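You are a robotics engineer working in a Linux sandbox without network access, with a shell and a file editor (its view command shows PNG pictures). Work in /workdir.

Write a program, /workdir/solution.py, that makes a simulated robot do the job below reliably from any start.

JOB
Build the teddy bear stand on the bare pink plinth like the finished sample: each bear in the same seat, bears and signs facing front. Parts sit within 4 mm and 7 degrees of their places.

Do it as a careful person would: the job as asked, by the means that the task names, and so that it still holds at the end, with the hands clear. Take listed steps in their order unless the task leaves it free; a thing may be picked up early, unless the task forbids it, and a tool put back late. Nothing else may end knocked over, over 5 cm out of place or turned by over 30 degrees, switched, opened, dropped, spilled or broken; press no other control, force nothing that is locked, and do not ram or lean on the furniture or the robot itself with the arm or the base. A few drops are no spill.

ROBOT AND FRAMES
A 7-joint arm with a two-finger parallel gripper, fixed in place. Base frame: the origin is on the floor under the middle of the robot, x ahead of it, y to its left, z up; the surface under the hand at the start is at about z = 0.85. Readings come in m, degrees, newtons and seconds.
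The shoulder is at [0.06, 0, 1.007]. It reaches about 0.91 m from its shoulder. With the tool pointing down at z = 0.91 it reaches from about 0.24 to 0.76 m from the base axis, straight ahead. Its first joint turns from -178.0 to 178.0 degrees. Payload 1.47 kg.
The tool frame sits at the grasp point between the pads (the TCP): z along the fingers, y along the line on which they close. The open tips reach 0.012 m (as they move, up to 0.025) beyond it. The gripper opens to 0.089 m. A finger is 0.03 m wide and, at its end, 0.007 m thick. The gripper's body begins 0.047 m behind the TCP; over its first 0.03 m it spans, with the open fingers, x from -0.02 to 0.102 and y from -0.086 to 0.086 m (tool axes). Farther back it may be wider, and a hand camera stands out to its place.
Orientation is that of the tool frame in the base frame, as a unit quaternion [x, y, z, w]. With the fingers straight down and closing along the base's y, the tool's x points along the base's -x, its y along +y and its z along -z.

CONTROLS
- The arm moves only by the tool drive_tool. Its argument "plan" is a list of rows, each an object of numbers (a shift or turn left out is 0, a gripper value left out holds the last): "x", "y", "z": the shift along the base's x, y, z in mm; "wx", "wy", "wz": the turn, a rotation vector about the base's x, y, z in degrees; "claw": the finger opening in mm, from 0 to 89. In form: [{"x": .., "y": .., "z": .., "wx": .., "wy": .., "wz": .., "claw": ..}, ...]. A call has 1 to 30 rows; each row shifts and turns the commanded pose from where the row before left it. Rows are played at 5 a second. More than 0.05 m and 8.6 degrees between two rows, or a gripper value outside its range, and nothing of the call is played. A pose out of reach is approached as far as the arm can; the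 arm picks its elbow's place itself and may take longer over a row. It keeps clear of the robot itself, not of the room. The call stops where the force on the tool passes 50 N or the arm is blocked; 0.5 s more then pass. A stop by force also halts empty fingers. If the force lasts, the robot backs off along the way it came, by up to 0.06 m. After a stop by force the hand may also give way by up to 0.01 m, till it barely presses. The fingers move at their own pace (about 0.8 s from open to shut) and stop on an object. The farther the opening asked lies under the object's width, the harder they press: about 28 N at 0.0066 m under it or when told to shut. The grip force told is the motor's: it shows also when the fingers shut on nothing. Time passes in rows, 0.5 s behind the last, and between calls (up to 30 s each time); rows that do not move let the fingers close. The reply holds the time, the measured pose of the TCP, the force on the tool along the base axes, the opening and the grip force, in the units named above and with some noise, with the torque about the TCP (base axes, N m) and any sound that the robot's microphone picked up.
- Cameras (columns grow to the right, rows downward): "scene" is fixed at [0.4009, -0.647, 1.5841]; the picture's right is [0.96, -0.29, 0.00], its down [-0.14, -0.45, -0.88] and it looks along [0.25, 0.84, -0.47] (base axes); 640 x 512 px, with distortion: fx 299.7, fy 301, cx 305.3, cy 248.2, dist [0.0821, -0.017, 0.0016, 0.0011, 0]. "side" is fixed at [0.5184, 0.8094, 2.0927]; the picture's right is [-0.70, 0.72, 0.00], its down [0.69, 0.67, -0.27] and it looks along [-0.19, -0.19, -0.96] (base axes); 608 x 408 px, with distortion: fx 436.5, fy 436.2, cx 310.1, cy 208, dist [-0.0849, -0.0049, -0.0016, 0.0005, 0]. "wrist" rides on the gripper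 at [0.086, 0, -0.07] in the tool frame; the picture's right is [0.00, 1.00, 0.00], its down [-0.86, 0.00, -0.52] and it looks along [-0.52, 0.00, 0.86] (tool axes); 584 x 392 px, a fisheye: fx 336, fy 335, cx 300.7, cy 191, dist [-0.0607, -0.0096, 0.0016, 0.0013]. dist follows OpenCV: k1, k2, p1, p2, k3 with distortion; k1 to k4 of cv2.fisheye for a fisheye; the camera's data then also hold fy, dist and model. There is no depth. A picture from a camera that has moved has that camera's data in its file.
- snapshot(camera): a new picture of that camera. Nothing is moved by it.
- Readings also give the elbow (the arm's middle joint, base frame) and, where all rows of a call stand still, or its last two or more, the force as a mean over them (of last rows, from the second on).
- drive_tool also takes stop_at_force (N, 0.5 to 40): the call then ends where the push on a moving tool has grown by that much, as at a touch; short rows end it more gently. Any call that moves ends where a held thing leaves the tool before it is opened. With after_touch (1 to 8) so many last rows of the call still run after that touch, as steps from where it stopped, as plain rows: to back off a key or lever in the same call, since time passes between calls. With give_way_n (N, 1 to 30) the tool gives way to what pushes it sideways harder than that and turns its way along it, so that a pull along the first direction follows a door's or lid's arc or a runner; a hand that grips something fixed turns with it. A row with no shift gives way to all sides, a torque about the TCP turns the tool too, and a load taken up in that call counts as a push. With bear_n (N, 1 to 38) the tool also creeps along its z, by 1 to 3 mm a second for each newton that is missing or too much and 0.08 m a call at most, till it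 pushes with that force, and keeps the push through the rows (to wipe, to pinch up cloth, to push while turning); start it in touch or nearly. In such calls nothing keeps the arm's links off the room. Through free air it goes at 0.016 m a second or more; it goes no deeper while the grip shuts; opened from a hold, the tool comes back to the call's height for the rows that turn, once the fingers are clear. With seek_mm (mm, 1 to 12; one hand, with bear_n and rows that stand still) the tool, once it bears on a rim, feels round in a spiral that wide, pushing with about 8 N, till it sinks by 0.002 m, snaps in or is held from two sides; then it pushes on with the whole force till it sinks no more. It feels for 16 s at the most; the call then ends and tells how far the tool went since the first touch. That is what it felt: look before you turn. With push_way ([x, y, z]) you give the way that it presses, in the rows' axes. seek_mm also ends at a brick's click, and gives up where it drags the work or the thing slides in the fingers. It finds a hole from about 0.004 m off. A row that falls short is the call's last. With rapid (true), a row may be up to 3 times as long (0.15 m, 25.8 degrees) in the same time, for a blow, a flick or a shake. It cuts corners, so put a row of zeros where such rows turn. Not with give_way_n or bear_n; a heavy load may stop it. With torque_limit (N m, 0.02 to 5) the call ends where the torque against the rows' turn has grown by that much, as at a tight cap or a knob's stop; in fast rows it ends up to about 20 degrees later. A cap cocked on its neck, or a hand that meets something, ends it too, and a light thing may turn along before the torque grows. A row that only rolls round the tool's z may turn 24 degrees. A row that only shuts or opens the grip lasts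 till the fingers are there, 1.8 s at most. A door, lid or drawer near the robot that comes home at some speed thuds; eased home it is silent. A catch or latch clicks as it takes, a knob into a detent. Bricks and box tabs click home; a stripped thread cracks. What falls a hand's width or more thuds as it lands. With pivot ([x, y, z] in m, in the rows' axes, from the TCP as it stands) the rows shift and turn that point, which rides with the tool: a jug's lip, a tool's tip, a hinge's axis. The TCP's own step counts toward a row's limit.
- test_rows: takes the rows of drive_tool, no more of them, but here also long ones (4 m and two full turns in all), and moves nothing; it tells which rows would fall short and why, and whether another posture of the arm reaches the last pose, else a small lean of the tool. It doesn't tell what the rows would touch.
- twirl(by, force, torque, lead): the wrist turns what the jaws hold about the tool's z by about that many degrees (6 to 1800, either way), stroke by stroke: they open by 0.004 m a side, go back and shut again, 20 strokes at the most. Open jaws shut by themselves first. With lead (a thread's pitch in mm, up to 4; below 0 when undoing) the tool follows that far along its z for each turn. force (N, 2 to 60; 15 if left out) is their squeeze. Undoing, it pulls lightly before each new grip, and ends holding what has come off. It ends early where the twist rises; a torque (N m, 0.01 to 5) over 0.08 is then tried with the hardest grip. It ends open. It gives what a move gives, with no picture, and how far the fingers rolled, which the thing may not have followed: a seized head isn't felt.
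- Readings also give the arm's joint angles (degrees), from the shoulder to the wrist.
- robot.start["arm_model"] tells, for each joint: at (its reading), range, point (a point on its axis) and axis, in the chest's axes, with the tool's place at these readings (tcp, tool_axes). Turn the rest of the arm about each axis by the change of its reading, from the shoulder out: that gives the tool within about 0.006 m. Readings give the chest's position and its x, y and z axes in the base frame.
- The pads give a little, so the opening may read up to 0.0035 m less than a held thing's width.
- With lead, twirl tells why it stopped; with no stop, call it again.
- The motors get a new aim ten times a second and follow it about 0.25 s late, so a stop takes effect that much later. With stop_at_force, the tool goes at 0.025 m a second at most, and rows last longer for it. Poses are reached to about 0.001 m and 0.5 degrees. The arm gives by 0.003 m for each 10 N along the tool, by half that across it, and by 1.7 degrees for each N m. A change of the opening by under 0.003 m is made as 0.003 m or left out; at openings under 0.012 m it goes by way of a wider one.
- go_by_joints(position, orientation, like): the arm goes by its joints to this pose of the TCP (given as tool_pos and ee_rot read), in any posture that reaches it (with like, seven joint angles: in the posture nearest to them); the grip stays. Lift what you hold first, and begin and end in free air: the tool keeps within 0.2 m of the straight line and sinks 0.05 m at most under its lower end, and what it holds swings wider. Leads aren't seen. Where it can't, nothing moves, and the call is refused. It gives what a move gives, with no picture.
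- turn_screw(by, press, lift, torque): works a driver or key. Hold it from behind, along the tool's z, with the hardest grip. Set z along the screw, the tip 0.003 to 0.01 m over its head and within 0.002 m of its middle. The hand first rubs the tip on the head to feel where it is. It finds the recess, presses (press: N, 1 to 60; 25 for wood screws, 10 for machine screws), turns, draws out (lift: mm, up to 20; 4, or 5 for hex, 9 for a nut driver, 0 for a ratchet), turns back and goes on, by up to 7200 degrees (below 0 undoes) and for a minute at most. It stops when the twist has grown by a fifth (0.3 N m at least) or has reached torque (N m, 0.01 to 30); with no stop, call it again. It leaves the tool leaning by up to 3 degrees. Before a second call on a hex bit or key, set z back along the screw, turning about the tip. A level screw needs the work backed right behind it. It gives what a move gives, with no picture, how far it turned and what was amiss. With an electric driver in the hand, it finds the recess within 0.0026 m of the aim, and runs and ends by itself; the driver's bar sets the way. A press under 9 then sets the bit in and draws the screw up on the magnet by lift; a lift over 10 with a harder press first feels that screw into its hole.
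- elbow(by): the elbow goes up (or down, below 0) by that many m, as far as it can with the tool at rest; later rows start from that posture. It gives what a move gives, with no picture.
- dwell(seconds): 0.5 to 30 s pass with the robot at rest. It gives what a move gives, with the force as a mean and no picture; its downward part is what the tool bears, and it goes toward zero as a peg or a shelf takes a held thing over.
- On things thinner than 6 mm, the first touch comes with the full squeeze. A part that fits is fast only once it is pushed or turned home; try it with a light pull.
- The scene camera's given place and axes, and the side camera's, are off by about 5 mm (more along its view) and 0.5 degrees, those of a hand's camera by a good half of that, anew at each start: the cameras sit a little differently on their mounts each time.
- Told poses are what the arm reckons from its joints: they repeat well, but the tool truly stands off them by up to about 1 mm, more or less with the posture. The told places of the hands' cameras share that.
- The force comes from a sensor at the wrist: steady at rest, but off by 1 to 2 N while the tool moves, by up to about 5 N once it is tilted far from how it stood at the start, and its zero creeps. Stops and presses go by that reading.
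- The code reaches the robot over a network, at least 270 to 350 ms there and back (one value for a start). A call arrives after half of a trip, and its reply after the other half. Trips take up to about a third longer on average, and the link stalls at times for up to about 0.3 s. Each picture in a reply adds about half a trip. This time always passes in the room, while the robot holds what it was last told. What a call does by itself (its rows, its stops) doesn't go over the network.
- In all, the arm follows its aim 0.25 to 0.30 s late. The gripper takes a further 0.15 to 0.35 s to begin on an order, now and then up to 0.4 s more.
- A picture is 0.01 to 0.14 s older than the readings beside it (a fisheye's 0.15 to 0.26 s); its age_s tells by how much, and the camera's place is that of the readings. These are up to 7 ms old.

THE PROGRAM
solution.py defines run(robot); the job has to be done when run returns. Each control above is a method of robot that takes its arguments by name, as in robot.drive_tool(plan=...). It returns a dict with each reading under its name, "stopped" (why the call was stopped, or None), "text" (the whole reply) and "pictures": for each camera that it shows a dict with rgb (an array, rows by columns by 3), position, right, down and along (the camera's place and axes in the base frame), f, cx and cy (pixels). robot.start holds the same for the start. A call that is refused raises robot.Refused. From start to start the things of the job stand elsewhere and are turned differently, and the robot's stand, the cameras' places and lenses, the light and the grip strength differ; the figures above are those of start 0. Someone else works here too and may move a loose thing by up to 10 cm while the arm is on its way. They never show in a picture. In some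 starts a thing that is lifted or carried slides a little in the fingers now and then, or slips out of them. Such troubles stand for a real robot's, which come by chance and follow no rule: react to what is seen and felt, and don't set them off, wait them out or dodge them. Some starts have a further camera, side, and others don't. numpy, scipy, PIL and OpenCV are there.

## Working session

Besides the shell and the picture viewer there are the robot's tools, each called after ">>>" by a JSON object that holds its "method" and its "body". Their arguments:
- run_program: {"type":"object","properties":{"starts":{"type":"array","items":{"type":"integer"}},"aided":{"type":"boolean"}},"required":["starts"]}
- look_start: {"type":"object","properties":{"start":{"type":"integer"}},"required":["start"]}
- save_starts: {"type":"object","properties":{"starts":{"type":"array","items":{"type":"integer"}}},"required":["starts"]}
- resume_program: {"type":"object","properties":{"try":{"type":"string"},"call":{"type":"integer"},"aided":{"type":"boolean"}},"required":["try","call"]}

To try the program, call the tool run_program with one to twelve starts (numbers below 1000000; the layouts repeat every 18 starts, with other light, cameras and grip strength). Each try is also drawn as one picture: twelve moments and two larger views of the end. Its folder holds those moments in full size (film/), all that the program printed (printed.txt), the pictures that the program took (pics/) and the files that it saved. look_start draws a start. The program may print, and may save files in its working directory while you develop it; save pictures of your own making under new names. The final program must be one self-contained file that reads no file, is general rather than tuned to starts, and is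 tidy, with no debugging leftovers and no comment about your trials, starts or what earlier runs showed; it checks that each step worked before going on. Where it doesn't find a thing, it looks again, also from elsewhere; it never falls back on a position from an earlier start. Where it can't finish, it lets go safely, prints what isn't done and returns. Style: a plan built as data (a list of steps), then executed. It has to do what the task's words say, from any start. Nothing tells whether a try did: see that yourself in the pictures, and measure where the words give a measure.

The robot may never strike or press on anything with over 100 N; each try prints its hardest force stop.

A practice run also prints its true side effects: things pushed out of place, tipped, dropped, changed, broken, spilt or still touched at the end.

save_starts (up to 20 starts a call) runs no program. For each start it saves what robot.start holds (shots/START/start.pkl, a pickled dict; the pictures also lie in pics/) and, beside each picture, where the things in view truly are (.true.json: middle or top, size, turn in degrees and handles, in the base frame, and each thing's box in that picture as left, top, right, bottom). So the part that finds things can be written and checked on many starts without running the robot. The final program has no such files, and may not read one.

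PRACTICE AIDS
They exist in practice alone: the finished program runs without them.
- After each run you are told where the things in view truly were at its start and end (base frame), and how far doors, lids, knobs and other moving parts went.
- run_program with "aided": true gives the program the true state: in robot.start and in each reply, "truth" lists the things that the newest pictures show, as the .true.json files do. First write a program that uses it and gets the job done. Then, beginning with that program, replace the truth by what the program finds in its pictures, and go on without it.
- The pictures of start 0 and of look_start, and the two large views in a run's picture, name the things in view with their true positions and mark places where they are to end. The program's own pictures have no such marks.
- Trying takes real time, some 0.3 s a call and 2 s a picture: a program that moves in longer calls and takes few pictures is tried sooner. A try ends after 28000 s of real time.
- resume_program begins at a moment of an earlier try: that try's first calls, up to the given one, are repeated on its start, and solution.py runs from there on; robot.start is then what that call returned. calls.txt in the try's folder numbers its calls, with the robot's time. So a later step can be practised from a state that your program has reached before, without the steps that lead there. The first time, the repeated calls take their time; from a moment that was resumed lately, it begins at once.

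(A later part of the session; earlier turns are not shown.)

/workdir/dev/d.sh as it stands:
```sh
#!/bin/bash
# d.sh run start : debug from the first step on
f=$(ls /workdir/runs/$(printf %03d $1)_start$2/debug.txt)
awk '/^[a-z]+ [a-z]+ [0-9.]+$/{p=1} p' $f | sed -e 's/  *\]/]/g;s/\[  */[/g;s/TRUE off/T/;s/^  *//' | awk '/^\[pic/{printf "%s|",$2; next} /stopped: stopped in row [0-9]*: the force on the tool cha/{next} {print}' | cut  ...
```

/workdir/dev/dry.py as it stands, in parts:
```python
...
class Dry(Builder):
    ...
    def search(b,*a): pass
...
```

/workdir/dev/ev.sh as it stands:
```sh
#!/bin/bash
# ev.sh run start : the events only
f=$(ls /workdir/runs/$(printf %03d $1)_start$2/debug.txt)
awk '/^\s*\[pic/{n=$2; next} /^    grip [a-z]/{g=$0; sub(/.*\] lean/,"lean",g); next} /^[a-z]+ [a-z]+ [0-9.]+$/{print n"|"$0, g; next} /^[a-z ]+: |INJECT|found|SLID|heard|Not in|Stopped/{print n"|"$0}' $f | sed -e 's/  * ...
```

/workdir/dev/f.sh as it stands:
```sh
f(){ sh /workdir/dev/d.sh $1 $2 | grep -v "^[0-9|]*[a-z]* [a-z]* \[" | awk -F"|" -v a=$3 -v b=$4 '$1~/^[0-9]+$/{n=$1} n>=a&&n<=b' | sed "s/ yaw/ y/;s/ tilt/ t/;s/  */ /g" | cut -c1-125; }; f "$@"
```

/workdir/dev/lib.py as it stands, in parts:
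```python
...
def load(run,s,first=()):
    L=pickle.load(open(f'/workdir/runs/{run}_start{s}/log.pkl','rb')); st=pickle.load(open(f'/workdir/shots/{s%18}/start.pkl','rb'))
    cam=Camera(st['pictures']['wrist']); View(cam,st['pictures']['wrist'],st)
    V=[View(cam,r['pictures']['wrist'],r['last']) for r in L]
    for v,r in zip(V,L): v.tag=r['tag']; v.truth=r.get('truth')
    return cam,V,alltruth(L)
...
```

>>> {"method": "run_program", "body": {"starts": [36,37,38,39,40,41,42,43,44,45,46,47], "aided": true}}

```text
start 36: the program ran to its end; ended at 622 s after 382 calls; force stops 0; side effects: none; picture: runs/033_start36/film.png
truly, at the start (base frame, m): bear stand plinth middle [0.286, 0.435, 0.863], turned -49.0 degrees; short post middle [0.338, 0.719, 0.887], turned 58.0 degrees; short post middle [0.355, 0.565, 0.887], turned 158.0 degrees; tall post middle [0.092, 0.643, 0.92], turned -45.0 degrees; long step middle [0.028, 0.578, 0.856], turned -49.0 degrees; square step middle [0.674, 0.068, 0.856], turned 59.0 degrees; heart sign middle [0.169, 0.651, 0.936], turned -45.0 degrees; sale sign middle [0.101, 0.719, 0.943], turned -45.0 degrees; pocket bear middle [0.538, 0.075, 0.887], turned -31.0 degrees; pocket bear middle [0.572, 0.277, 0.887], turned -25.0 degrees; pocket bear middle [0.367, 0.237, 0.887], turned -29.0 degrees; pocket bear middle [0.627, 0.182, 0.887], turned -53.0 degrees; pocket bear middle [0.454, 0.196, 0.887], turned -79.0 degrees; pocket bear middle [0.507, 0.349, 0.887], turned -26.0 degrees; little teddy bear middle [0.539, 0.495, 0.907]; little teddy bear middle [0.671, 0.378, 0.907]
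truly, at the end (base frame, m): bear stand plinth middle [0.286, 0.435, 0.863], turned -49.0 degrees; short post middle [0.233, 0.502, 0.895], turned 41.0 degrees; short post middle [0.345, 0.373, 0.895], turned 131.0 degrees; tall post middle [0.336, 0.478, 0.922], turned -49.0 degrees; long step middle [0.289, 0.438, 0.927], turned -49.0 degrees; square step middle [0.336, 0.479, 0.982], turned 131.0 degrees; heart sign middle [0.274, 0.558, 0.938], turned -49.0 degrees; sale sign middle [0.406, 0.407, 0.945], turned -49.0 degrees; pocket bear middle [0.335, 0.478, 1.025], turned -48.0 degrees; pocket bear middle [0.263, 0.466, 0.97], turned -48.0 degrees; pocket bear middle [0.313, 0.408, 0.97], turned -50.0 degrees; pocket bear middle [0.189, 0.456, 0.913], turned -48.0 degrees; pocket bear middle [0.241, 0.396, 0.913], turned -49.0 degrees; pocket bear middle [0.293, 0.335, 0.913], turned -49.0 degrees; post holder middle [0.107, 0.683, 0.862], turned -53.0 degrees; little teddy bear middle [0.539, 0.495, 0.907]
The stand is built.
cpu 56 pics 133 None

start 37: the program ran to its end; ended at 749 s after 432 calls; force stops 0; side effects: none; picture: runs/033_start37/film.png
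truly, at the start (base frame, m): bear stand plinth middle [0.303, 0.415, 0.863], turned -46.0 degrees; short post middle [0.342, 0.652, 0.887], turned -3.0 degrees; short post middle [0.369, 0.562, 0.887], turned -151.0 degrees; tall post middle [0.106, 0.654, 0.92], turned -45.0 degrees; long step middle [0.017, 0.593, 0.856], turned -26.0 degrees; square step middle [0.667, 0.256, 0.856], turned -6.0 degrees; heart sign middle [0.182, 0.663, 0.936], turned -45.0 degrees; sale sign middle [0.114, 0.73, 0.943], turned -45.0 degrees; pocket bear middle [0.62, 0.112, 0.887], turned -51.0 degrees; pocket bear middle [0.558, 0.366, 0.887], turned -136.0 degrees; pocket bear middle [0.425, 0.247, 0.887], turned 93.0 degrees; pocket bear middle [0.564, 0.201, 0.887], turned -117.0 degrees; pocket bear middle [0.495, 0.128, 0.887], turned -156.0 degrees; pocket bear middle [0.479, 0.315, 0.887], turned -49.0 degrees
truly, at the end (base frame, m): bear stand plinth middle [0.303, 0.415, 0.863], turned -46.0 degrees; short post middle [0.364, 0.357, 0.895], turned -46.0 degrees; short post middle [0.246, 0.479, 0.895], turned -136.0 degrees; tall post middle [0.35, 0.461, 0.922], turned -46.0 degrees; long step middle [0.305, 0.418, 0.927], turned -46.0 degrees; square step middle [0.35, 0.461, 0.982], turned -46.0 degrees; heart sign middle [0.284, 0.537, 0.938], turned -46.0 degrees; sale sign middle [0.424, 0.393, 0.945], turned -46.0 degrees; pocket bear middle [0.349, 0.461, 1.025], turned -45.0 degrees; pocket bear middle [0.278, 0.445, 0.97], turned -46.0 degrees; pocket bear middle [0.331, 0.391, 0.97], turned -46.0 degrees; pocket bear middle [0.203, 0.431, 0.913], turned -46.0 degrees; pocket bear middle [0.259, 0.373, 0.913], turned -50.0 degrees; pocket bear middle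 [0.315, 0.315, 0.913], turned -46.0 degrees; post holder middle [0.126, 0.674, 0.862], turned -45.0 degrees; little teddy bear middle [0.539, 0.495, 0.907]
The stand is built.
cpu 89 pics 149 None

start 38: the program ran to its end; ended at 1098 s after 619 calls; force stops 0; side effects: none; picture: runs/033_start38/film.png
truly, at the start (base frame, m): bear stand plinth middle [0.482, 0.166, 0.863], turned -92.0 degrees; short post middle [0.654, 0.171, 0.887], turned 0.0 degrees; short post middle [0.474, 0.559, 0.887], turned -108.0 degrees; tall post middle [0.475, 0.425, 0.92], turned -93.0 degrees; long step middle [0.398, 0.441, 0.856], turned -92.0 degrees; square step middle [0.428, -0.365, 0.856], turned -55.0 degrees; heart sign middle [0.532, 0.374, 0.936], turned -93.0 degrees; sale sign middle [0.537, 0.47, 0.943], turned -93.0 degrees; pocket bear middle [0.373, -0.271, 0.887], turned -85.0 degrees; pocket bear middle [0.566, -0.161, 0.887], turned -83.0 degrees; pocket bear middle [0.398, -0.028, 0.887], turned -63.0 degrees; pocket bear middle [0.527, -0.247, 0.887], turned -78.0 degrees; pocket bear middle [0.484, -0.15, 0.887], turned -88.0 degrees; pocket bear middle [0.552, -0.067, 0.887], turned 80.0 degrees
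truly, at the end (base frame, m): bear stand plinth middle [0.482, 0.167, 0.863], turned -92.0 degrees; short post middle [0.488, 0.252, 0.895], turned -2.0 degrees; short post middle [0.483, 0.082, 0.895], turned -92.0 degrees; tall post middle [0.548, 0.165, 0.922], turned -92.0 degrees; long step middle [0.486, 0.166, 0.927], turned -92.0 degrees; square step middle [0.548, 0.165, 0.982], turned -2.0 degrees; heart sign middle [0.557, 0.264, 0.938], turned -92.0 degrees; sale sign middle [0.551, 0.065, 0.945], turned -92.0 degrees; pocket bear middle [0.547, 0.165, 1.025], turned -91.0 degrees; pocket bear middle [0.487, 0.204, 0.97], turned -91.0 degrees; pocket bear middle [0.484, 0.128, 0.97], turned -92.0 degrees; pocket bear middle [0.424, 0.249, 0.913], turned -93.0 degrees; pocket bear middle [0.422, 0.168, 0.913], turned -91.0 degrees; pocket bear middle [0.418, 0.088, 0.913], turned -91.0 degrees; post holder middle [0.502, 0.424, 0.862], turned -93.0 degrees; little teddy bear middle [0.681, 0.019, 0.907]
The stand is built.
cpu 178 pics 207 None

start 39: the program ran to its end; ended at 670 s after 407 calls; force stops 0; side effects: none; picture: runs/033_start39/film.png
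truly, at the start (base frame, m): bear stand plinth middle [0.385, 0.401, 0.863], turned -45.0 degrees; short post middle [0.343, 0.689, 0.887], turned 169.0 degrees; short post middle [0.098, 0.524, 0.887], turned -35.0 degrees; tall post middle [0.215, 0.608, 0.92], turned -52.0 degrees; long step middle [0.154, 0.55, 0.856], turned -44.0 degrees; square step middle [0.744, 0.013, 0.856], turned -134.0 degrees; heart sign middle [0.292, 0.607, 0.936], turned -52.0 degrees; sale sign middle [0.232, 0.682, 0.943], turned -52.0 degrees; pocket bear middle [0.633, 0.074, 0.887], turned -28.0 degrees; pocket bear middle [0.651, 0.216, 0.887], turned -41.0 degrees; pocket bear middle [0.488, 0.199, 0.887], turned -26.0 degrees; pocket bear middle [0.768, 0.14, 0.887], turned -80.0 degrees; pocket bear middle [0.554, 0.128, 0.887], turned -55.0 degrees; pocket bear middle [0.608, 0.321, 0.887], turned -42.0 degrees
truly, at the end (base frame, m): bear stand plinth middle [0.385, 0.401, 0.863], turned -45.0 degrees; short post middle [0.448, 0.344, 0.895], turned 45.0 degrees; short post middle [0.328, 0.464, 0.895], turned -45.0 degrees; tall post middle [0.432, 0.448, 0.922], turned -45.0 degrees; long step middle [0.389, 0.404, 0.927], turned -45.0 degrees; square step middle [0.432, 0.448, 0.982], turned -135.0 degrees; heart sign middle [0.365, 0.523, 0.938], turned -45.0 degrees; sale sign middle [0.507, 0.381, 0.945], turned -45.0 degrees; pocket bear middle [0.431, 0.448, 1.025], turned -45.0 degrees; pocket bear middle [0.36, 0.43, 0.97], turned -46.0 degrees; pocket bear middle [0.415, 0.377, 0.97], turned -45.0 degrees; pocket bear middle [0.286, 0.415, 0.913], turned -45.0 degrees; pocket bear middle [0.342, 0.359, 0.913], turned -46.0 degrees; pocket bear middle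 [0.399, 0.302, 0.913], turned -45.0 degrees; post holder middle [0.237, 0.625, 0.862], turned -52.0 degrees; little teddy bear middle [0.645, 0.46, 0.907]
The stand is built.
cpu 74 pics 141 None

start 40: the program ran to its end; ended at 677 s after 400 calls; force stops 0; side effects: none; picture: runs/033_start40/film.png
truly, at the start (base frame, m): bear stand plinth middle [0.313, 0.385, 0.863], turned -41.0 degrees; short post middle [0.23, 0.636, 0.887], turned 51.0 degrees; short post middle [0.125, 0.382, 0.887], turned 55.0 degrees; tall post middle [0.113, 0.566, 0.92], turned -50.0 degrees; long step middle [0.032, 0.531, 0.856], turned -50.0 degrees; square step middle [0.742, -0.042, 0.856], turned -153.0 degrees; heart sign middle [0.19, 0.568, 0.936], turned -50.0 degrees; sale sign middle [0.128, 0.641, 0.943], turned -50.0 degrees; pocket bear middle [0.573, 0.019, 0.887], turned -31.0 degrees; pocket bear middle [0.568, 0.2, 0.887], turned -14.0 degrees; pocket bear middle [0.407, 0.166, 0.887], turned -27.0 degrees; pocket bear middle [0.677, 0.179, 0.887], turned -39.0 degrees; pocket bear middle [0.539, 0.102, 0.887], turned 42.0 degrees; pocket bear middle [0.508, 0.319, 0.887], turned -45.0 degrees; post holder middle [0.134, 0.584, 0.862], turned -50.0 degrees; little teddy bear middle [0.205, 0.755, 0.904]
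truly, at the end (base frame, m): bear stand plinth middle [0.313, 0.385, 0.863], turned -41.0 degrees; short post middle [0.38, 0.331, 0.895], turned 49.0 degrees; short post middle [0.252, 0.444, 0.895], turned 49.0 degrees; tall post middle [0.356, 0.434, 0.922], turned -41.0 degrees; long step middle [0.316, 0.388, 0.927], turned -41.0 degrees; square step middle [0.357, 0.435, 0.982], turned -131.0 degrees; heart sign middle [0.285, 0.505, 0.938], turned -41.0 degrees; sale sign middle [0.435, 0.373, 0.945], turned -41.0 degrees; pocket bear middle [0.355, 0.434, 1.025], turned -41.0 degrees; pocket bear middle [0.286, 0.412, 0.97], turned -42.0 degrees; pocket bear middle [0.344, 0.362, 0.97], turned -42.0 degrees; pocket bear middle [0.214, 0.392, 0.913], turned -41.0 degrees; pocket bear middle [0.274, 0.34, 0.913], turned -41.0 degrees; pocket bear middle [0.334, 0.287, 0.913], turned -41.0 degrees; post holder middle [0.134, 0.584, 0.862], turned -50.0 degrees; little teddy bear middle [0.539, 0.424, 0.907]
The stand is built.
cpu 62 pics 137 None

start 41: the program ran to its end; ended at 742 s after 422 calls; force stops 0; side effects: none; picture: runs/033_start41/film.png
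truly, at the start (base frame, m): bear stand plinth middle [0.277, 0.427, 0.863], turned -50.0 degrees; short post middle [0.031, 0.786, 0.887], turned 35.0 degrees; short post middle [0.287, 0.647, 0.887], turned -157.0 degrees; tall post middle [0.124, 0.653, 0.92], turned -45.0 degrees; long step middle [0.038, 0.599, 0.856], turned 146.0 degrees; square step middle [0.626, 0.025, 0.856], turned -108.0 degrees; heart sign middle [0.201, 0.661, 0.936], turned -45.0 degrees; sale sign middle [0.133, 0.729, 0.943], turned -45.0 degrees; pocket bear middle [0.535, 0.071, 0.887], turned -34.0 degrees; pocket bear middle [0.532, 0.256, 0.887], turned -47.0 degrees; pocket bear middle [0.398, 0.231, 0.887], turned -26.0 degrees; pocket bear middle [0.605, 0.206, 0.887], turned 142.0 degrees; pocket bear middle [0.454, 0.17, 0.887], turned -41.0 degrees; pocket bear middle [0.506, 0.357, 0.887], turned -65.0 degrees; little teddy bear middle [0.539, 0.495, 0.907]
truly, at the end (base frame, m): bear stand plinth middle [0.277, 0.427, 0.863], turned -50.0 degrees; short post middle [0.226, 0.495, 0.895], turned 40.0 degrees; short post middle [0.334, 0.364, 0.895], turned 130.0 degrees; tall post middle [0.328, 0.469, 0.922], turned -51.0 degrees; long step middle [0.28, 0.43, 0.927], turned 130.0 degrees; square step middle [0.329, 0.469, 0.982], turned -51.0 degrees; heart sign middle [0.269, 0.55, 0.938], turned -50.0 degrees; sale sign middle [0.396, 0.396, 0.945], turned -50.0 degrees; pocket bear middle [0.328, 0.469, 1.025], turned -50.0 degrees; pocket bear middle [0.256, 0.459, 0.97], turned -50.0 degrees; pocket bear middle [0.304, 0.399, 0.97], turned -51.0 degrees; pocket bear middle [0.179, 0.45, 0.913], turned -50.0 degrees; pocket bear middle [0.231, 0.389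, 0.913], turned -51.0 degrees; pocket bear middle [0.283, 0.327, 0.913], turned -50.0 degrees; post holder middle [0.144, 0.673, 0.862], turned -45.0 degrees; little teddy bear middle [0.539, 0.495, 0.907]
The stand is built.
cpu 81 pics 147 None

start 42: the program ran to its end; ended at 1169 s after 609 calls; force stops 0; side effects: none; picture: runs/033_start42/film.png
truly, at the start (base frame, m): bear stand plinth middle [0.426, 0.36, 0.863], turned -52.0 degrees; short post middle [0.148, 0.474, 0.887], turned 40.0 degrees; short post middle [0.434, 0.582, 0.887], turned -35.0 degrees; tall post middle [0.25, 0.557, 0.92], turned -42.0 degrees; long step middle [0.19, 0.515, 0.856], turned -44.0 degrees; square step middle [0.728, -0.034, 0.856], turned -154.0 degrees; heart sign middle [0.326, 0.57, 0.936], turned -42.0 degrees; sale sign middle [0.255, 0.634, 0.943], turned -42.0 degrees; pocket bear middle [0.697, 0.064, 0.887], turned 144.0 degrees; pocket bear middle [0.67, 0.172, 0.887], turned -13.0 degrees; pocket bear middle [0.534, 0.154, 0.887], turned -28.0 degrees; pocket bear middle [0.78, 0.134, 0.887], turned -81.0 degrees; pocket bear middle [0.609, 0.103, 0.887], turned -68.0 degrees; pocket bear middle [0.583, 0.233, 0.887], turned -48.0 degrees; post holder middle [0.269, 0.578, 0.862], turned -42.0 degrees
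truly, at the end (base frame, m): bear stand plinth middle [0.426, 0.36, 0.863], turned -52.0 degrees; short post middle [0.377, 0.431, 0.895], turned 38.0 degrees; short post middle [0.481, 0.296, 0.895], turned -52.0 degrees; tall post middle [0.478, 0.401, 0.922], turned -52.0 degrees; long step middle [0.43, 0.363, 0.927], turned -52.0 degrees; square step middle [0.479, 0.401, 0.982], turned -52.0 degrees; heart sign middle [0.422, 0.484, 0.938], turned -52.0 degrees; sale sign middle [0.545, 0.325, 0.945], turned -52.0 degrees; pocket bear middle [0.478, 0.4, 1.025], turned -53.0 degrees; pocket bear middle [0.405, 0.392, 0.97], turned -52.0 degrees; pocket bear middle [0.453, 0.332, 0.97], turned -52.0 degrees; pocket bear middle [0.329, 0.387, 0.913], turned -57.0 degrees; pocket bear middle [0.38, 0.324, 0.913], turned -53.0 degrees; pocket bear middle [0.427, 0.26, 0.913], turned -53.0 degrees; post holder middle [0.269, 0.578, 0.862], turned -42.0 degrees; little teddy bear middle [0.68, 0.424, 0.907]
The stand is built.
cpu 207 pics 203 None

start 43: the program ran to its end; ended at 773 s after 457 calls; force stops 0; side effects: none; picture: runs/033_start43/film.png
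truly, at the start (base frame, m): bear stand plinth middle [0.384, 0.334, 0.863], turned -137.0 degrees; short post middle [0.24, 0.374, 0.887], turned 49.0 degrees; short post middle [0.341, 0.522, 0.887], turned 106.0 degrees; tall post middle [0.203, 0.586, 0.92], turned -49.0 degrees; long step middle [0.137, 0.488, 0.856], turned -50.0 degrees; square step middle [0.811, 0.171, 0.856], turned 28.0 degrees; heart sign middle [0.28, 0.589, 0.936], turned -49.0 degrees; sale sign middle [0.217, 0.661, 0.943], turned -49.0 degrees; pocket bear middle [0.675, -0.027, 0.887], turned -36.0 degrees; pocket bear middle [0.673, 0.172, 0.887], turned -88.0 degrees; pocket bear middle [0.483, 0.173, 0.887], turned -85.0 degrees; pocket bear middle [0.75, 0.045, 0.887], turned -62.0 degrees; pocket bear middle [0.625, 0.082, 0.887], turned -44.0 degrees; pocket bear middle [0.566, 0.228, 0.887], turned -78.0 degrees; post holder middle [0.224, 0.604, 0.862], turned -49.0 degrees; little teddy bear middle [0.645, 0.389, 0.907]
truly, at the end (base frame, m): bear stand plinth middle [0.384, 0.334, 0.863], turned -137.0 degrees; short post middle [0.324, 0.274, 0.895], turned 43.0 degrees; short post middle [0.449, 0.39, 0.895], turned 42.0 degrees; tall post middle [0.429, 0.286, 0.922], turned -138.0 degrees; long step middle [0.387, 0.332, 0.927], turned -137.0 degrees; square step middle [0.428, 0.286, 0.982], turned 133.0 degrees; heart sign middle [0.506, 0.35, 0.938], turned -138.0 degrees; sale sign middle [0.359, 0.214, 0.945], turned -137.0 degrees; pocket bear middle [0.429, 0.286, 1.025], turned -137.0 degrees; pocket bear middle [0.415, 0.357, 0.97], turned -138.0 degrees; pocket bear middle [0.359, 0.306, 0.97], turned -138.0 degrees; pocket bear middle [0.403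, 0.432, 0.913], turned -138.0 degrees; pocket bear middle [0.343, 0.378, 0.913], turned -138.0 degrees; pocket bear middle [0.284, 0.325, 0.913], turned -137.0 degrees; post holder middle [0.224, 0.604, 0.862], turned -49.0 degrees; little teddy bear middle [0.645, 0.389, 0.907]
The stand is built.
cpu 80 pics 158 None

start 44: the program ran to its end; ended at 638 s after 381 calls; force stops 0; side effects: none; picture: runs/033_start44/film.png
truly, at the start (base frame, m): bear stand plinth middle [0.412, 0.345, 0.863], turned -43.0 degrees; short post middle [0.389, 0.579, 0.887], turned -50.0 degrees; short post middle [0.385, 0.64, 0.887], turned -112.0 degrees; tall post middle [0.229, 0.516, 0.92], turned -40.0 degrees; long step middle [0.151, 0.456, 0.856], turned -49.0 degrees; square step middle [0.762, -0.143, 0.856], turned 19.0 degrees; heart sign middle [0.304, 0.531, 0.936], turned -40.0 degrees; sale sign middle [0.231, 0.593, 0.943], turned -40.0 degrees; pocket bear middle [0.669, -0.037, 0.887], turned -10.0 degrees; pocket bear middle [0.663, 0.15, 0.887], turned -18.0 degrees; pocket bear middle [0.519, 0.147, 0.887], turned -25.0 degrees; pocket bear middle [0.786, 0.107, 0.887], turned -27.0 degrees; pocket bear middle [0.618, 0.047, 0.887], turned -78.0 degrees; pocket bear middle [0.602, 0.222, 0.887], turned -49.0 degrees
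truly, at the end (base frame, m): bear stand plinth middle [0.412, 0.345, 0.863], turned -43.0 degrees; short post middle [0.352, 0.406, 0.895], turned -43.0 degrees; short post middle [0.477, 0.29, 0.895], turned -133.0 degrees; tall post middle [0.456, 0.394, 0.922], turned -43.0 degrees; long step middle [0.415, 0.348, 0.927], turned -43.0 degrees; square step middle [0.457, 0.394, 0.982], turned 47.0 degrees; heart sign middle [0.388, 0.466, 0.938], turned -43.0 degrees; sale sign middle [0.534, 0.33, 0.945], turned -43.0 degrees; pocket bear middle [0.456, 0.393, 1.025], turned -43.0 degrees; pocket bear middle [0.387, 0.374, 0.97], turned -43.0 degrees; pocket bear middle [0.442, 0.322, 0.97], turned -43.0 degrees; pocket bear middle [0.313, 0.356, 0.913], turned -43.0 degrees; pocket bear middle [0.371, 0.302, 0.913], turned -44.0 degrees; pocket bear middle [0.43, 0.247, 0.913], turned -43.0 degrees; post holder middle [0.247, 0.537, 0.862], turned -40.0 degrees; little teddy bear middle [0.645, 0.389, 0.907]
The stand is built.
cpu 67 pics 131 None

start 45: the program ran to its end; ended at 686 s after 401 calls; force stops 0; side effects: none; picture: runs/033_start45/film.png
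truly, at the start (base frame, m): bear stand plinth middle [0.379, 0.33, 0.863], turned -45.0 degrees; short post middle [0.398, 0.633, 0.887], turned -163.0 degrees; short post middle [0.432, 0.475, 0.887], turned -49.0 degrees; tall post middle [0.213, 0.569, 0.92], turned -44.0 degrees; long step middle [0.149, 0.507, 0.856], turned -35.0 degrees; square step middle [0.741, -0.113, 0.856], turned -85.0 degrees; heart sign middle [0.289, 0.578, 0.936], turned -44.0 degrees; sale sign middle [0.221, 0.645, 0.943], turned -44.0 degrees; pocket bear middle [0.665, 0.01, 0.887], turned -35.0 degrees; pocket bear middle [0.664, 0.166, 0.887], turned -42.0 degrees; pocket bear middle [0.533, 0.145, 0.887], turned -44.0 degrees; pocket bear middle [0.716, 0.08, 0.887], turned -76.0 degrees; pocket bear middle [0.577, 0.053, 0.887], turned -51.0 degrees; pocket bear middle [0.627, 0.254, 0.887], turned 41.0 degrees; post holder middle [0.233, 0.589, 0.862], turned -44.0 degrees; little teddy bear middle [0.311, 0.72, 0.904]
truly, at the end (base frame, m): bear stand plinth middle [0.379, 0.33, 0.863], turned -45.0 degrees; short post middle [0.443, 0.273, 0.895], turned 136.0 degrees; short post middle [0.322, 0.392, 0.895], turned -44.0 degrees; tall post middle [0.425, 0.376, 0.922], turned -135.0 degrees; long step middle [0.382, 0.333, 0.927], turned -45.0 degrees; square step middle [0.425, 0.377, 0.982], turned -45.0 degrees; heart sign middle [0.359, 0.451, 0.938], turned -45.0 degrees; sale sign middle [0.501, 0.31, 0.945], turned -45.0 degrees; pocket bear middle [0.425, 0.377, 1.025], turned -45.0 degrees; pocket bear middle [0.355, 0.359, 0.97], turned -45.0 degrees; pocket bear middle [0.408, 0.305, 0.97], turned -45.0 degrees; pocket bear middle [0.28, 0.343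, 0.913], turned -45.0 degrees; pocket bear middle [0.338, 0.287, 0.913], turned -45.0 degrees; pocket bear middle [0.393, 0.23, 0.913], turned -44.0 degrees; post holder middle [0.233, 0.589, 0.862], turned -44.0 degrees; little teddy bear middle [0.645, 0.389, 0.907]
The stand is built.
cpu 67 pics 137 None

start 46: the program ran to its end; ended at 657 s after 387 calls; force stops 0; side effects: none; picture: runs/033_start46/film.png
truly, at the start (base frame, m): bear stand plinth middle [0.295, 0.366, 0.863], turned -45.0 degrees; short post middle [0.091, 0.761, 0.887], turned -173.0 degrees; short post middle [0.32, 0.553, 0.887], turned -119.0 degrees; tall post middle [0.12, 0.581, 0.92], turned -64.0 degrees; long step middle [0.05, 0.495, 0.856], turned -44.0 degrees; square step middle [0.652, 0.03, 0.856], turned -155.0 degrees; heart sign middle [0.195, 0.564, 0.936], turned -64.0 degrees; sale sign middle [0.153, 0.65, 0.943], turned -64.0 degrees; pocket bear middle [0.541, 0.049, 0.887], turned -31.0 degrees; pocket bear middle [0.55, 0.184, 0.887], turned -14.0 degrees; pocket bear middle [0.385, 0.191, 0.887], turned -26.0 degrees; pocket bear middle [0.675, 0.137, 0.887], turned -39.0 degrees; pocket bear middle [0.474, 0.125, 0.887], turned -76.0 degrees; pocket bear middle [0.481, 0.281, 0.887], turned -70.0 degrees
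truly, at the end (base frame, m): bear stand plinth middle [0.295, 0.366, 0.863], turned -45.0 degrees; short post middle [0.358, 0.309, 0.895], turned 45.0 degrees; short post middle [0.238, 0.43, 0.895], turned -135.0 degrees; tall post middle [0.342, 0.413, 0.922], turned -45.0 degrees; long step middle [0.298, 0.37, 0.927], turned -45.0 degrees; square step middle [0.342, 0.413, 0.982], turned -135.0 degrees; heart sign middle [0.276, 0.488, 0.938], turned -45.0 degrees; sale sign middle [0.417, 0.347, 0.945], turned -45.0 degrees; pocket bear middle [0.342, 0.413, 1.025], turned -44.0 degrees; pocket bear middle [0.271, 0.396, 0.97], turned -45.0 degrees; pocket bear middle [0.325, 0.341, 0.97], turned -45.0 degrees; pocket bear middle [0.196, 0.38, 0.913], turned -45.0 degrees; pocket bear middle [0.253, 0.324, 0.913], turned -46.0 degrees; pocket bear middle [0.309, 0.267, 0.913], turned -45.0 degrees; post holder middle [0.145, 0.593, 0.862], turned -64.0 degrees; little teddy bear middle [0.539, 0.424, 0.907]
The stand is built.
cpu 69 pics 133 None

start 47: the program ran to its end; ended at 673 s after 392 calls; force stops 0; side effects: none; picture: runs/033_start47/film.png
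truly, at the start (base frame, m): bear stand plinth middle [0.401, 0.382, 0.863], turned -53.0 degrees; short post middle [0.426, 0.678, 0.887], turned 36.0 degrees; short post middle [0.54, 0.543, 0.887], turned 132.0 degrees; tall post middle [0.233, 0.583, 0.92], turned -52.0 degrees; long step middle [0.131, 0.575, 0.856], turned -46.0 degrees; square step middle [0.777, 0.039, 0.856], turned 146.0 degrees; heart sign middle [0.309, 0.583, 0.936], turned -52.0 degrees; sale sign middle [0.25, 0.658, 0.943], turned -52.0 degrees; pocket bear middle [0.666, 0.026, 0.887], turned -46.0 degrees; pocket bear middle [0.678, 0.236, 0.887], turned -19.0 degrees; pocket bear middle [0.504, 0.193, 0.887], turned 40.0 degrees; pocket bear middle [0.745, 0.149, 0.887], turned -49.0 degrees; pocket bear middle [0.593, 0.143, 0.887], turned -50.0 degrees; pocket bear middle [0.588, 0.266, 0.887], turned -39.0 degrees; post holder middle [0.255, 0.601, 0.862], turned -52.0 degrees
truly, at the end (base frame, m): bear stand plinth middle [0.401, 0.382, 0.863], turned -53.0 degrees; short post middle [0.456, 0.317, 0.895], turned -52.0 degrees; short post middle [0.352, 0.452, 0.895], turned 128.0 degrees; tall post middle [0.453, 0.422, 0.922], turned -53.0 degrees; long step middle [0.404, 0.384, 0.927], turned -53.0 degrees; square step middle [0.453, 0.422, 0.982], turned -142.0 degrees; heart sign middle [0.397, 0.505, 0.938], turned -53.0 degrees; sale sign middle [0.519, 0.346, 0.945], turned -53.0 degrees; pocket bear middle [0.453, 0.421, 1.025], turned -52.0 degrees; pocket bear middle [0.381, 0.414, 0.97], turned -54.0 degrees; pocket bear middle [0.427, 0.354, 0.97], turned -51.0 degrees; pocket bear middle [0.305, 0.408, 0.913], turned -53.0 degrees; pocket bear middle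 [0.353, 0.345, 0.913], turned -53.0 degrees; pocket bear middle [0.402, 0.281, 0.913], turned -52.0 degrees; post holder middle [0.255, 0.601, 0.862], turned -52.0 degrees; little teddy bear middle [0.645, 0.46, 0.907]
The stand is built.
cpu 63 pics 135 None
```

```bash
cd /workdir; python dev/score.py 33 9 2>&1 | cut -c1-200; grep -h -o 'same \[[^]]*\] [0-9.]*' runs/033_*/debug.txt | python -c "
import sys,re,collections,numpy as np
C=collections.Counter();S=[]
for l in sys.stdin:
    a=list(map(float,re.findall(r'-?[0-9.]+',l))); C[int(max(abs(a[0]),abs(a[1])))]+=1; S.append(a[2])
print(sorted(C.items()),np.percentile(S,[0,1,5,25,50]))"
```

```text
033_start36 | worst 1.2mm 1deg | seated 13 plinth min 0.59 clock 621.1
033_start37 | worst 1.3mm 4deg pocket bear(0, -60) 0.9mm 4deg | seated 13 plinth min 0.58 clock 747.9
      held2 0.32 0.22 | 0.37 0.88 SLID [-0.4  0.4  5.8] [ 0.1 -0.7 -0.1] TRUE off [  1.3  -0.5 -18.6] yaw -0.1 tilt 
      red bear: the red bear is not as it was
      found red bear 0.38 0.58 TRUE off [ 1.5 -0.4 -0.8] yaw -0.2 tilt 0
033_start38 | worst 1.7mm 1deg | seated 19 plinth min 0.6 clock 1097.8
      [call 240 stopped: stopped in row 4: the held thing left the too]
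      red bear: stopped in row 4: the held thing left the tool; the commanded pose is now the measured one
      found red bear 0.42 0.44 TRUE off [-1.2 -0.7 -0.2] yaw -0.1 tilt 98
      red bear: the red bear is not as it was
      found red bear 0.4 0.62 TRUE off [-0.1 -1.  -0.4] yaw -0.4 tilt 0
      held2 0.56 0.48 | 0.63 0.71 SLID [-1.6 -0.5 -0.1] [-2.   2.2  5. ] TRUE off [ -1.2  -0.6 -20. ] yaw 0.6 tilt 1
033_start39 | worst 1.6mm 1deg | seated 13 plinth min 0.68 clock 669.4
      square step: the square step has moved
      found square step 0.71 1.0 TRUE off [ 0.6  0.8 -1. ] yaw -0.3 tilt 0
033_start40 | worst 1.2mm 1deg | seated 14 plinth min 0.67 clock 676.2
      held2 0.36 0.24 | 0.41 0.96 SLID [1.1 1.1 5.6] [ 0.1 -0.2 -0. ] TRUE off [  1.3   0.3 -19.1] yaw -0.3 tilt 0
033_start41 | worst 1.8mm 1deg | seated 14 plinth min 0.64 clock 741.5
      refused [0.009 0.763 1.2  ] [ 83.  48.   0.  28.  42.  72. -55.] [94.0, -7.4, 3.1, 125.0, 2.4, 0.5, -2.1]
      refused [0.009 0.763 1.2  ] [ 83.  48.   0.  28.  42.  72. -55.] [81.7, -11.3, -1.4, 93.7, -0.2, 97.4, 0.3]
033_start42 | worst 2.0mm 5deg pocket bear(-80, -60) 1.0mm 5deg | seated 15 plinth min 0.66 clock 1168.1
      [call 233 stopped: stopped in row 5: the held thing left the too]
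      red bear: stopped in row 5: the held thing left the tool; the commanded pose is now the measured one
      found red bear 0.38 0.45 TRUE off [ 0.4 -0.7 -1.6] yaw -0.7 tilt 100
      tall post: the arm fell short
      found tall post 0.55 0.85 TRUE off [ 0.2 -0.5  0.4] yaw -0.3 tilt 0
      [call 536 stopped: stopped in row 4: the held thing left the too]
      square step: stopped in row 4: the held thing left the tool; the commanded pose is now the measured one
      found square step 0.56 0.99 TRUE off [ 0.2 -0.6 -0.2] yaw -0.5 tilt 0
      held2 0.59 0.52 | 0.64 0.92 SLID [-0.7  1.   3.5] [-0.2  1.1  0.1] TRUE off [  0.2  -0.7 -18.7] yaw -0.3 tilt 
033_start43 | worst 1.8mm 1deg | seated 22 plinth min 0.65 clock 772.5
      yellow bear: the yellow bear is not as it was
      found yellow bear 0.59 0.61 TRUE off [ 0.7  2.  -1.1] yaw 0.1 tilt 0
033_start44 | worst 1.4mm 1deg | seated 13 plinth min 0.57 clock 637.6
033_start45 | worst 1.6mm 1deg | seated 13 plinth min 0.65 clock 685.1
      tall post: the tall post is not as it was
033_start46 | worst 1.6mm 1deg | seated 13 plinth min 0.64 clock 656.2
033_start47 | worst 1.8mm 2deg | seated 13 plinth min 0.67 clock 671.8
      square step: the square step is not as it was
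      found square step 0.55 1.0 TRUE off [ 0.4  0.2 -0.6] yaw 0.0 tilt 0
[(0, 459), (1, 65), (2, 8), (3, 5), (4, 4), (5, 4), (6, 2), (8, 6)] [0.13 0.33 0.4  0.52 0.66]
```

```bash
cd /workdir && sh dev/ev.sh 33 37 | head -8; sh dev/d.sh 33 37 | grep -A16 'grip yellow bear' | cut -c1-140 | head -18;  echo; sh dev/ev.sh 33 42
```

```text
27|left post 152.7 lean [8, 8] w 0.02 roll [-34, -25] [0.247 0.478 0.858] True
35|right post 191.6 lean [8, 8] w 0.02 roll [21, -5] [0.365 0.356 0.858] True
43|long step 229.8 lean [8, 8] w 0.058 roll [60, 75] [0.305 0.417 0.921] True
53| held2 0.32 0.22 | 0.37 0.88 SLID [-0.4 0.4 5.8] [0.1 -0.7 -0.1] T [1.3 -0.5 -18.6] yaw -0.1 tilt 1
57|yellow bear 283.1 lean [8, 8] w 0.0423 roll [-83, -17] [0.261 0.373 0.876] True
65|red bear 323.5 lean [8, 8] w 0.0423 roll [-49, -27] [0.205 0.431 0.877] True
67|red bear: the red bear is not as it was
73| found red bear 0.38 0.58 T [1.5 -0.4 -0.8] yaw -0.2 tilt 0
grip yellow bear 0.9 [0.012 0.012] lean [8, 8] w 0.0423 roll [-83, -17] [0.261 0.373 0.876] True
yellow bear 283.1
58|check yellow bear 0.46 0.64 moved 0.2 mm 0.3 deg T [1.2 -0.3 -0.6] yaw -0.4 tilt 0
59|check yellow bear 0.68 0.82 moved 0.9 mm 0.1 deg T [0.4  0.2 -0.7] yaw -0.3 tilt 0
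60|check yellow bear 0.77 0.82 moved 0.5 mm 0.0 deg T [0.5  0.6 -0.5] yaw -0.3 tilt 0
grip 0.0432 0.0423 27.6 [0.2, 0.2, 2.3]
61|route 0.015 1.024 0.0059 True True
62|same [1 0] 0.58 [0.2 0.9 0.1] [-0.3 -0.1 -0.] T [1.7 -0.3 -0.6] yaw 4.1 tilt 1
63|same [2 0] 0.53     held1 0.45 0.43 | 0.53 0.42 [0.3 0.9 0.2] [-0.3 -0.1  0.] T [1.2 -0.3 -0.1] yaw 4.0 tilt 1
64|same [2 0] 0.47     held1 0.41 0.35 | 0.47 0.41 [0.4 0.9 0.2] [-0.3 -0.1  0.1] T [1.9  0.1 -0.5] yaw 3.9 tilt 1
seated -0.7 [0.3, -0.9, 0.6]
65|check yellow bear 0.61 0.7 moved 0.6 mm 3.9 deg T [1.  -0.   0.1] yaw 0.2 tilt 0
grip red bear 0.94 [0.012 0.012] lean [8, 8] w 0.0423 roll [-49, -27] [0.205 0.431 0.877] True
red bear 323.5
66|check red bear 0.26 0.54 moved 0.1 mm 0.1 deg T [1.9  0.1 -0.7] yaw -0.0 tilt 0
67|check red bear -0.14 0.03 moved 1.4 mm 2.5 deg T [-14.1 -72.8  -0.7] yaw -10.6 tilt 0
red bear: the red bear is not as it was

22|left post 141.1 lean [8, 8] w 0.02 roll [-41, -16] [0.378 0.429 0.858] True
30|right post 181.5 lean [8, 8] w 0.02 roll [89, 93] [0.481 0.294 0.859] True
38|sale sign 222.3 lean [-8, -8] w 0.004 roll [-115, -86] [0.545 0.325 0.859] True
46|heart sign 266.1 lean [0, 0] w 0.004 roll [73, 74] [0.422 0.483 0.858] True
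54|long step 305.0 lean [32, 32] w 0.058 roll [-120, -97] [0.429 0.362 0.922] True
68|yellow bear 362.0 lean [8, 8] w 0.0423 roll [12, -8] [0.379 0.324 0.876] True
76|red bear 401.8 lean [16, 16] w 0.0423 roll [-2, -17] [0.331 0.387 0.877] True
80|red bear: stopped in row 5: the held thing left the tool
110| found red bear 0.38 0.45 T [0.4 -0.7 -1.6] yaw -0.7 tilt 100
110|red bear 666.5 lean [24, 25] w 0.0437 roll [-18, -117] [0.61 0.095 0.877] False
117|red bear 708.3 lean [56, -43] w 0.0468 roll [65, -88] [0.6 0.07 0.85] True
124|red bear 756.4 lean [8, 8] w 0.0423 roll [81, -17] [0.331 0.387 0.877] True
132|purple bear 799.7 lean [8, 8] w 0.0423 roll [17, 2] [0.429 0.26 0.877] True
140|pink bear 837.0 lean [8, 8] w 0.0423 roll [62, -11] [0.407 0.392 0.934] True
148|pink bear 876.2 lean [8, 8] w 0.0423 roll [-5, -11] [0.407 0.392 0.934] True
156|white bear 909.0 lean [8, 8] w 0.0423 roll [43, -3] [0.453 0.332 0.934] True
164|tall post 947.8 lean [16, 16] w 0.02 roll [-24, -6] [0.479 0.399 0.859] True
172|tall post: the arm fell short
175| found tall post 0.55 0.85 T [0.2 -0.5 0.4] yaw -0.3 tilt 0
175|square step 1012.0 lean [32, 32] w 0.058 roll [29, -6] [0.479 0.4 0.977] True
179|square step: stopped in row 4: the held thing left the tool
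182| found square step 0.56 0.99 T [0.2 -0.6 -0.2] yaw -0.5 tilt 0
182|square step 1061.8 lean [8, 8] w 0.058 roll [-61, -6] [0.479 0.4 0.977] True
187| held2 0.59 0.52 | 0.64 0.92 SLID [-0.7 1. 3.5] [-0.2 1.1 0.1] T [0.2 -0.7 -18.7] yaw -0.3 tilt 1
191|brown bear 1108.8 lean [8, 8] w 0.0423 roll [-132, -6] [0.479 0.4 0.989] True
199|final look 1153.0 lean [8, 8] w 0.0423 roll [-132, -6] [0.479 0.4 0.989] True
```

```bash
cd /workdir && sh dev/f.sh 33 42 168 175; sh dev/f.sh 33 42 128 132;  sh dev/f.sh 33 42 144 148; python - <<'E'
import pickle,numpy as np,re
L=pickle.load(open('/workdir/runs/033_start42/log.pkl','rb'))
t=open('/workdir/runs/033_start42/debug.txt').read(); c=int(re.search(r'pic 172 call (\d+)',t)[1])
for n,k,r in L[c-2:c+5]:
    if n!='snapshot': print(n,len(k.get('plan',[])),r['tool_pos'],r['joint angles'],r['stopped'],r['ft_force'],r['text'][:0]); 
    if n=='drive_tool': print('    sum',np.sum([[p.get(a,0) for a in('x','y','z','wx','wy','wz')] for p in k['plan']],0).round(1))
E
```

```text
168|route 0.105 1.159 0.01 True True
169|same [-4 0] 0.14 held1 0.09 0.57 | 0.14 0.59 [-1.3 0.5 0.1] [-0. -0.3 0.] T [-1.7 -2.5 33.1] y 0.5 t 1
170|same [4 0] 0.15 held1 0.11 0.63 | 0.12 0.66 [3.8 -0.8 0.] [-0.1 0.6 -0.2] T [2.2 2.9 34.7] y 0.6 t 1
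171|same [-8 0] 0.19 held1 0.12 0.66 | 0.38 0.66 [-0.9 0.7 0.1] [0.1 -0.2 0.1] T [-2. -3.5 33.] y -0.5 t 2
172|same [4 1] 0.13 held1 0.08 0.56 | 0.10 0.64 [-1.5 0.9 0.1] [0. -0.2 0.1] T [-1.8 -2.5 32.6] y -0.5 t 0
tall post: the arm fell short
173|174|175|plinth 0.66 [0. 0.3 -0.4] 0.01
check sale sign 0.18 0.47 moved 0.2 mm 0.2 deg T [0.1 -0.8 0.8] y -0.9 t 0
check heart sign 0.32 0.58 moved 0.4 mm 0.2 deg T [0.2 -1. 1.2] y -0.2 t 0
check red bear 0.46 0.53 moved 0.7 mm 0.1 deg T [1.5 0.1 0.2] y -0.1 t 0
check yellow bear 0.53 0.45 moved 0.6 mm 1.7 deg T [0.6 -0.2 0.3] y -1.2 t 0
check purple bear 0.53 0.66 moved 0.4 mm 0.1 deg T [0.2 -0. 0.3] y -0.7 t 0
check pink bear 0.53 0.52 moved 1.0 mm 0.1 deg T [1.4 0.8 0.3] y -0.3 t 0
check white bear 0.25 0.47 moved 0.4 mm 0.7 deg T [0.6 -0.4 0.3] y -0.8 t 0
found tall post 0.55 0.85 T [0.2 -0.5 0.4] y -0.3 t 0
grip square step 1.39 [0.012 0.012] lean [32, 32] w 0.058 roll [29, -6] [0.479 0.4 0.977] True
square step 1012.0
128|route 0.03 1.039 0.0068 True True
129|same [2 -1] 0.58 held1 0.59 0.67 | 0.56 0.69 [-0.3 1.1 -0.1] [-0.3 0.1 -0.1] T [1.5 -0.4 -0.3] y 4.7 t 1
130|same [2 -1] 0.5 held1 0.55 0.44 | 0.63 0.54 [-0.4 1.2 -0.2] [-0.4 0.2 -0.1] T [1.7 -0.7 -0.2] y 4.7 t 1
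131|same [2 -1] 0.46 held1 0.47 0.40 | 0.47 0.49 [-0.4 1.2 -0.2] [-0.4 0.2 -0.1] T [1.8 -0.8 -0.4] y 4.8 t 1
seated -1.2 [-1.0, -0.4, 0.6]
132|check red bear 0.69 0.7 moved 0.7 mm 4.6 deg T [1.5 -0.7 0.5] y 0.0 t 0
grip purple bear 0.35 [0.012 0.012] lean [8, 8] w 0.0423 roll [17, 2] [0.429 0.26 0.877] True
purple bear 799.7
144|route 0.103 1.037 0.01 True True
145|same [3 1] 0.39 held1 0.50 0.67 | 0.54 0.82 [0.6 0.4 -0.2] [-0.1 0.2 0.] T [0.4 0.5 -0.2] y -6.5 t 1
146|same [3 1] 0.38 held1 0.42 0.66 | 0.48 0.73 [0.5 0.4 -0.3] [-0.1 0.2 0.1] T [0.8 0.8 -0.6] y -6.6 t 1
147|same [3 1] 0.4 held1 0.42 0.58 | 0.51 0.73 [0.5 0.4 -0.4] [-0.1 0.3 0.1] T [0.8 0.7 0.] y -6.6 t 1
seated -1.2 [-1.3, -0.5, 0.7]
148|check pink bear 0.64 0.69 moved 0.7 mm 5.9 deg T [1.1 -0.4 0.5] y -0.5 t 0
grip pink bear 0.01 [0.012 0.012] lean [8, 8] w 0.0423 roll [-5, -11] [0.407 0.392 0.934] True
pink bear 876.2
drive_tool 2 [0.4759, 0.3989, 1.005] [48.1, 8.0, -3.9, 105.7, -1.6, 50.9, 7.6] None [-2.2, -1.3, 1.0] 
    sum [3.9 4.4 1.  0.  0.  0. ]
drive_tool 4 [0.4797, 0.4015, 1.0049] [53.9, 8.2, -10.2, 106.3, -0.1, 48.8, 6.4] None [-1.9, -1.0, 11.5] 
    sum [  1.5   1.4 -11.5   0.    0.    0. ]
drive_tool 1 [0.4797, 0.4015, 1.0049] [53.9, 8.2, -10.2, 106.3, -0.1, 48.8, 6.4] None [-1.9, -1.0, 11.7] 
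    sum [0 0 0 0 0 0]
drive_tool 4 [0.4781, 0.3998, 1.0274] [53.5, 7.5, -9.8, 103.0, -0.3, 53.7, 6.6] None [-1.5, -0.4, -0.1] 
    sum [ 0.  0. 33.  0.  0.  0.]
drive_tool 23 [0.4786, 0.4005, 1.005] [53.2, 8.3, -9.4, 105.8, -0.3, 50.0, 6.6] stopped in row 8: the force on the tool changed by as much as was asked; the commanded pose now lies on the row's line, as far along as the tool got [-0.9, -0.4, 0.7] 
    sum [  0.    0.  -90.7   0.    0.    0. ]
```

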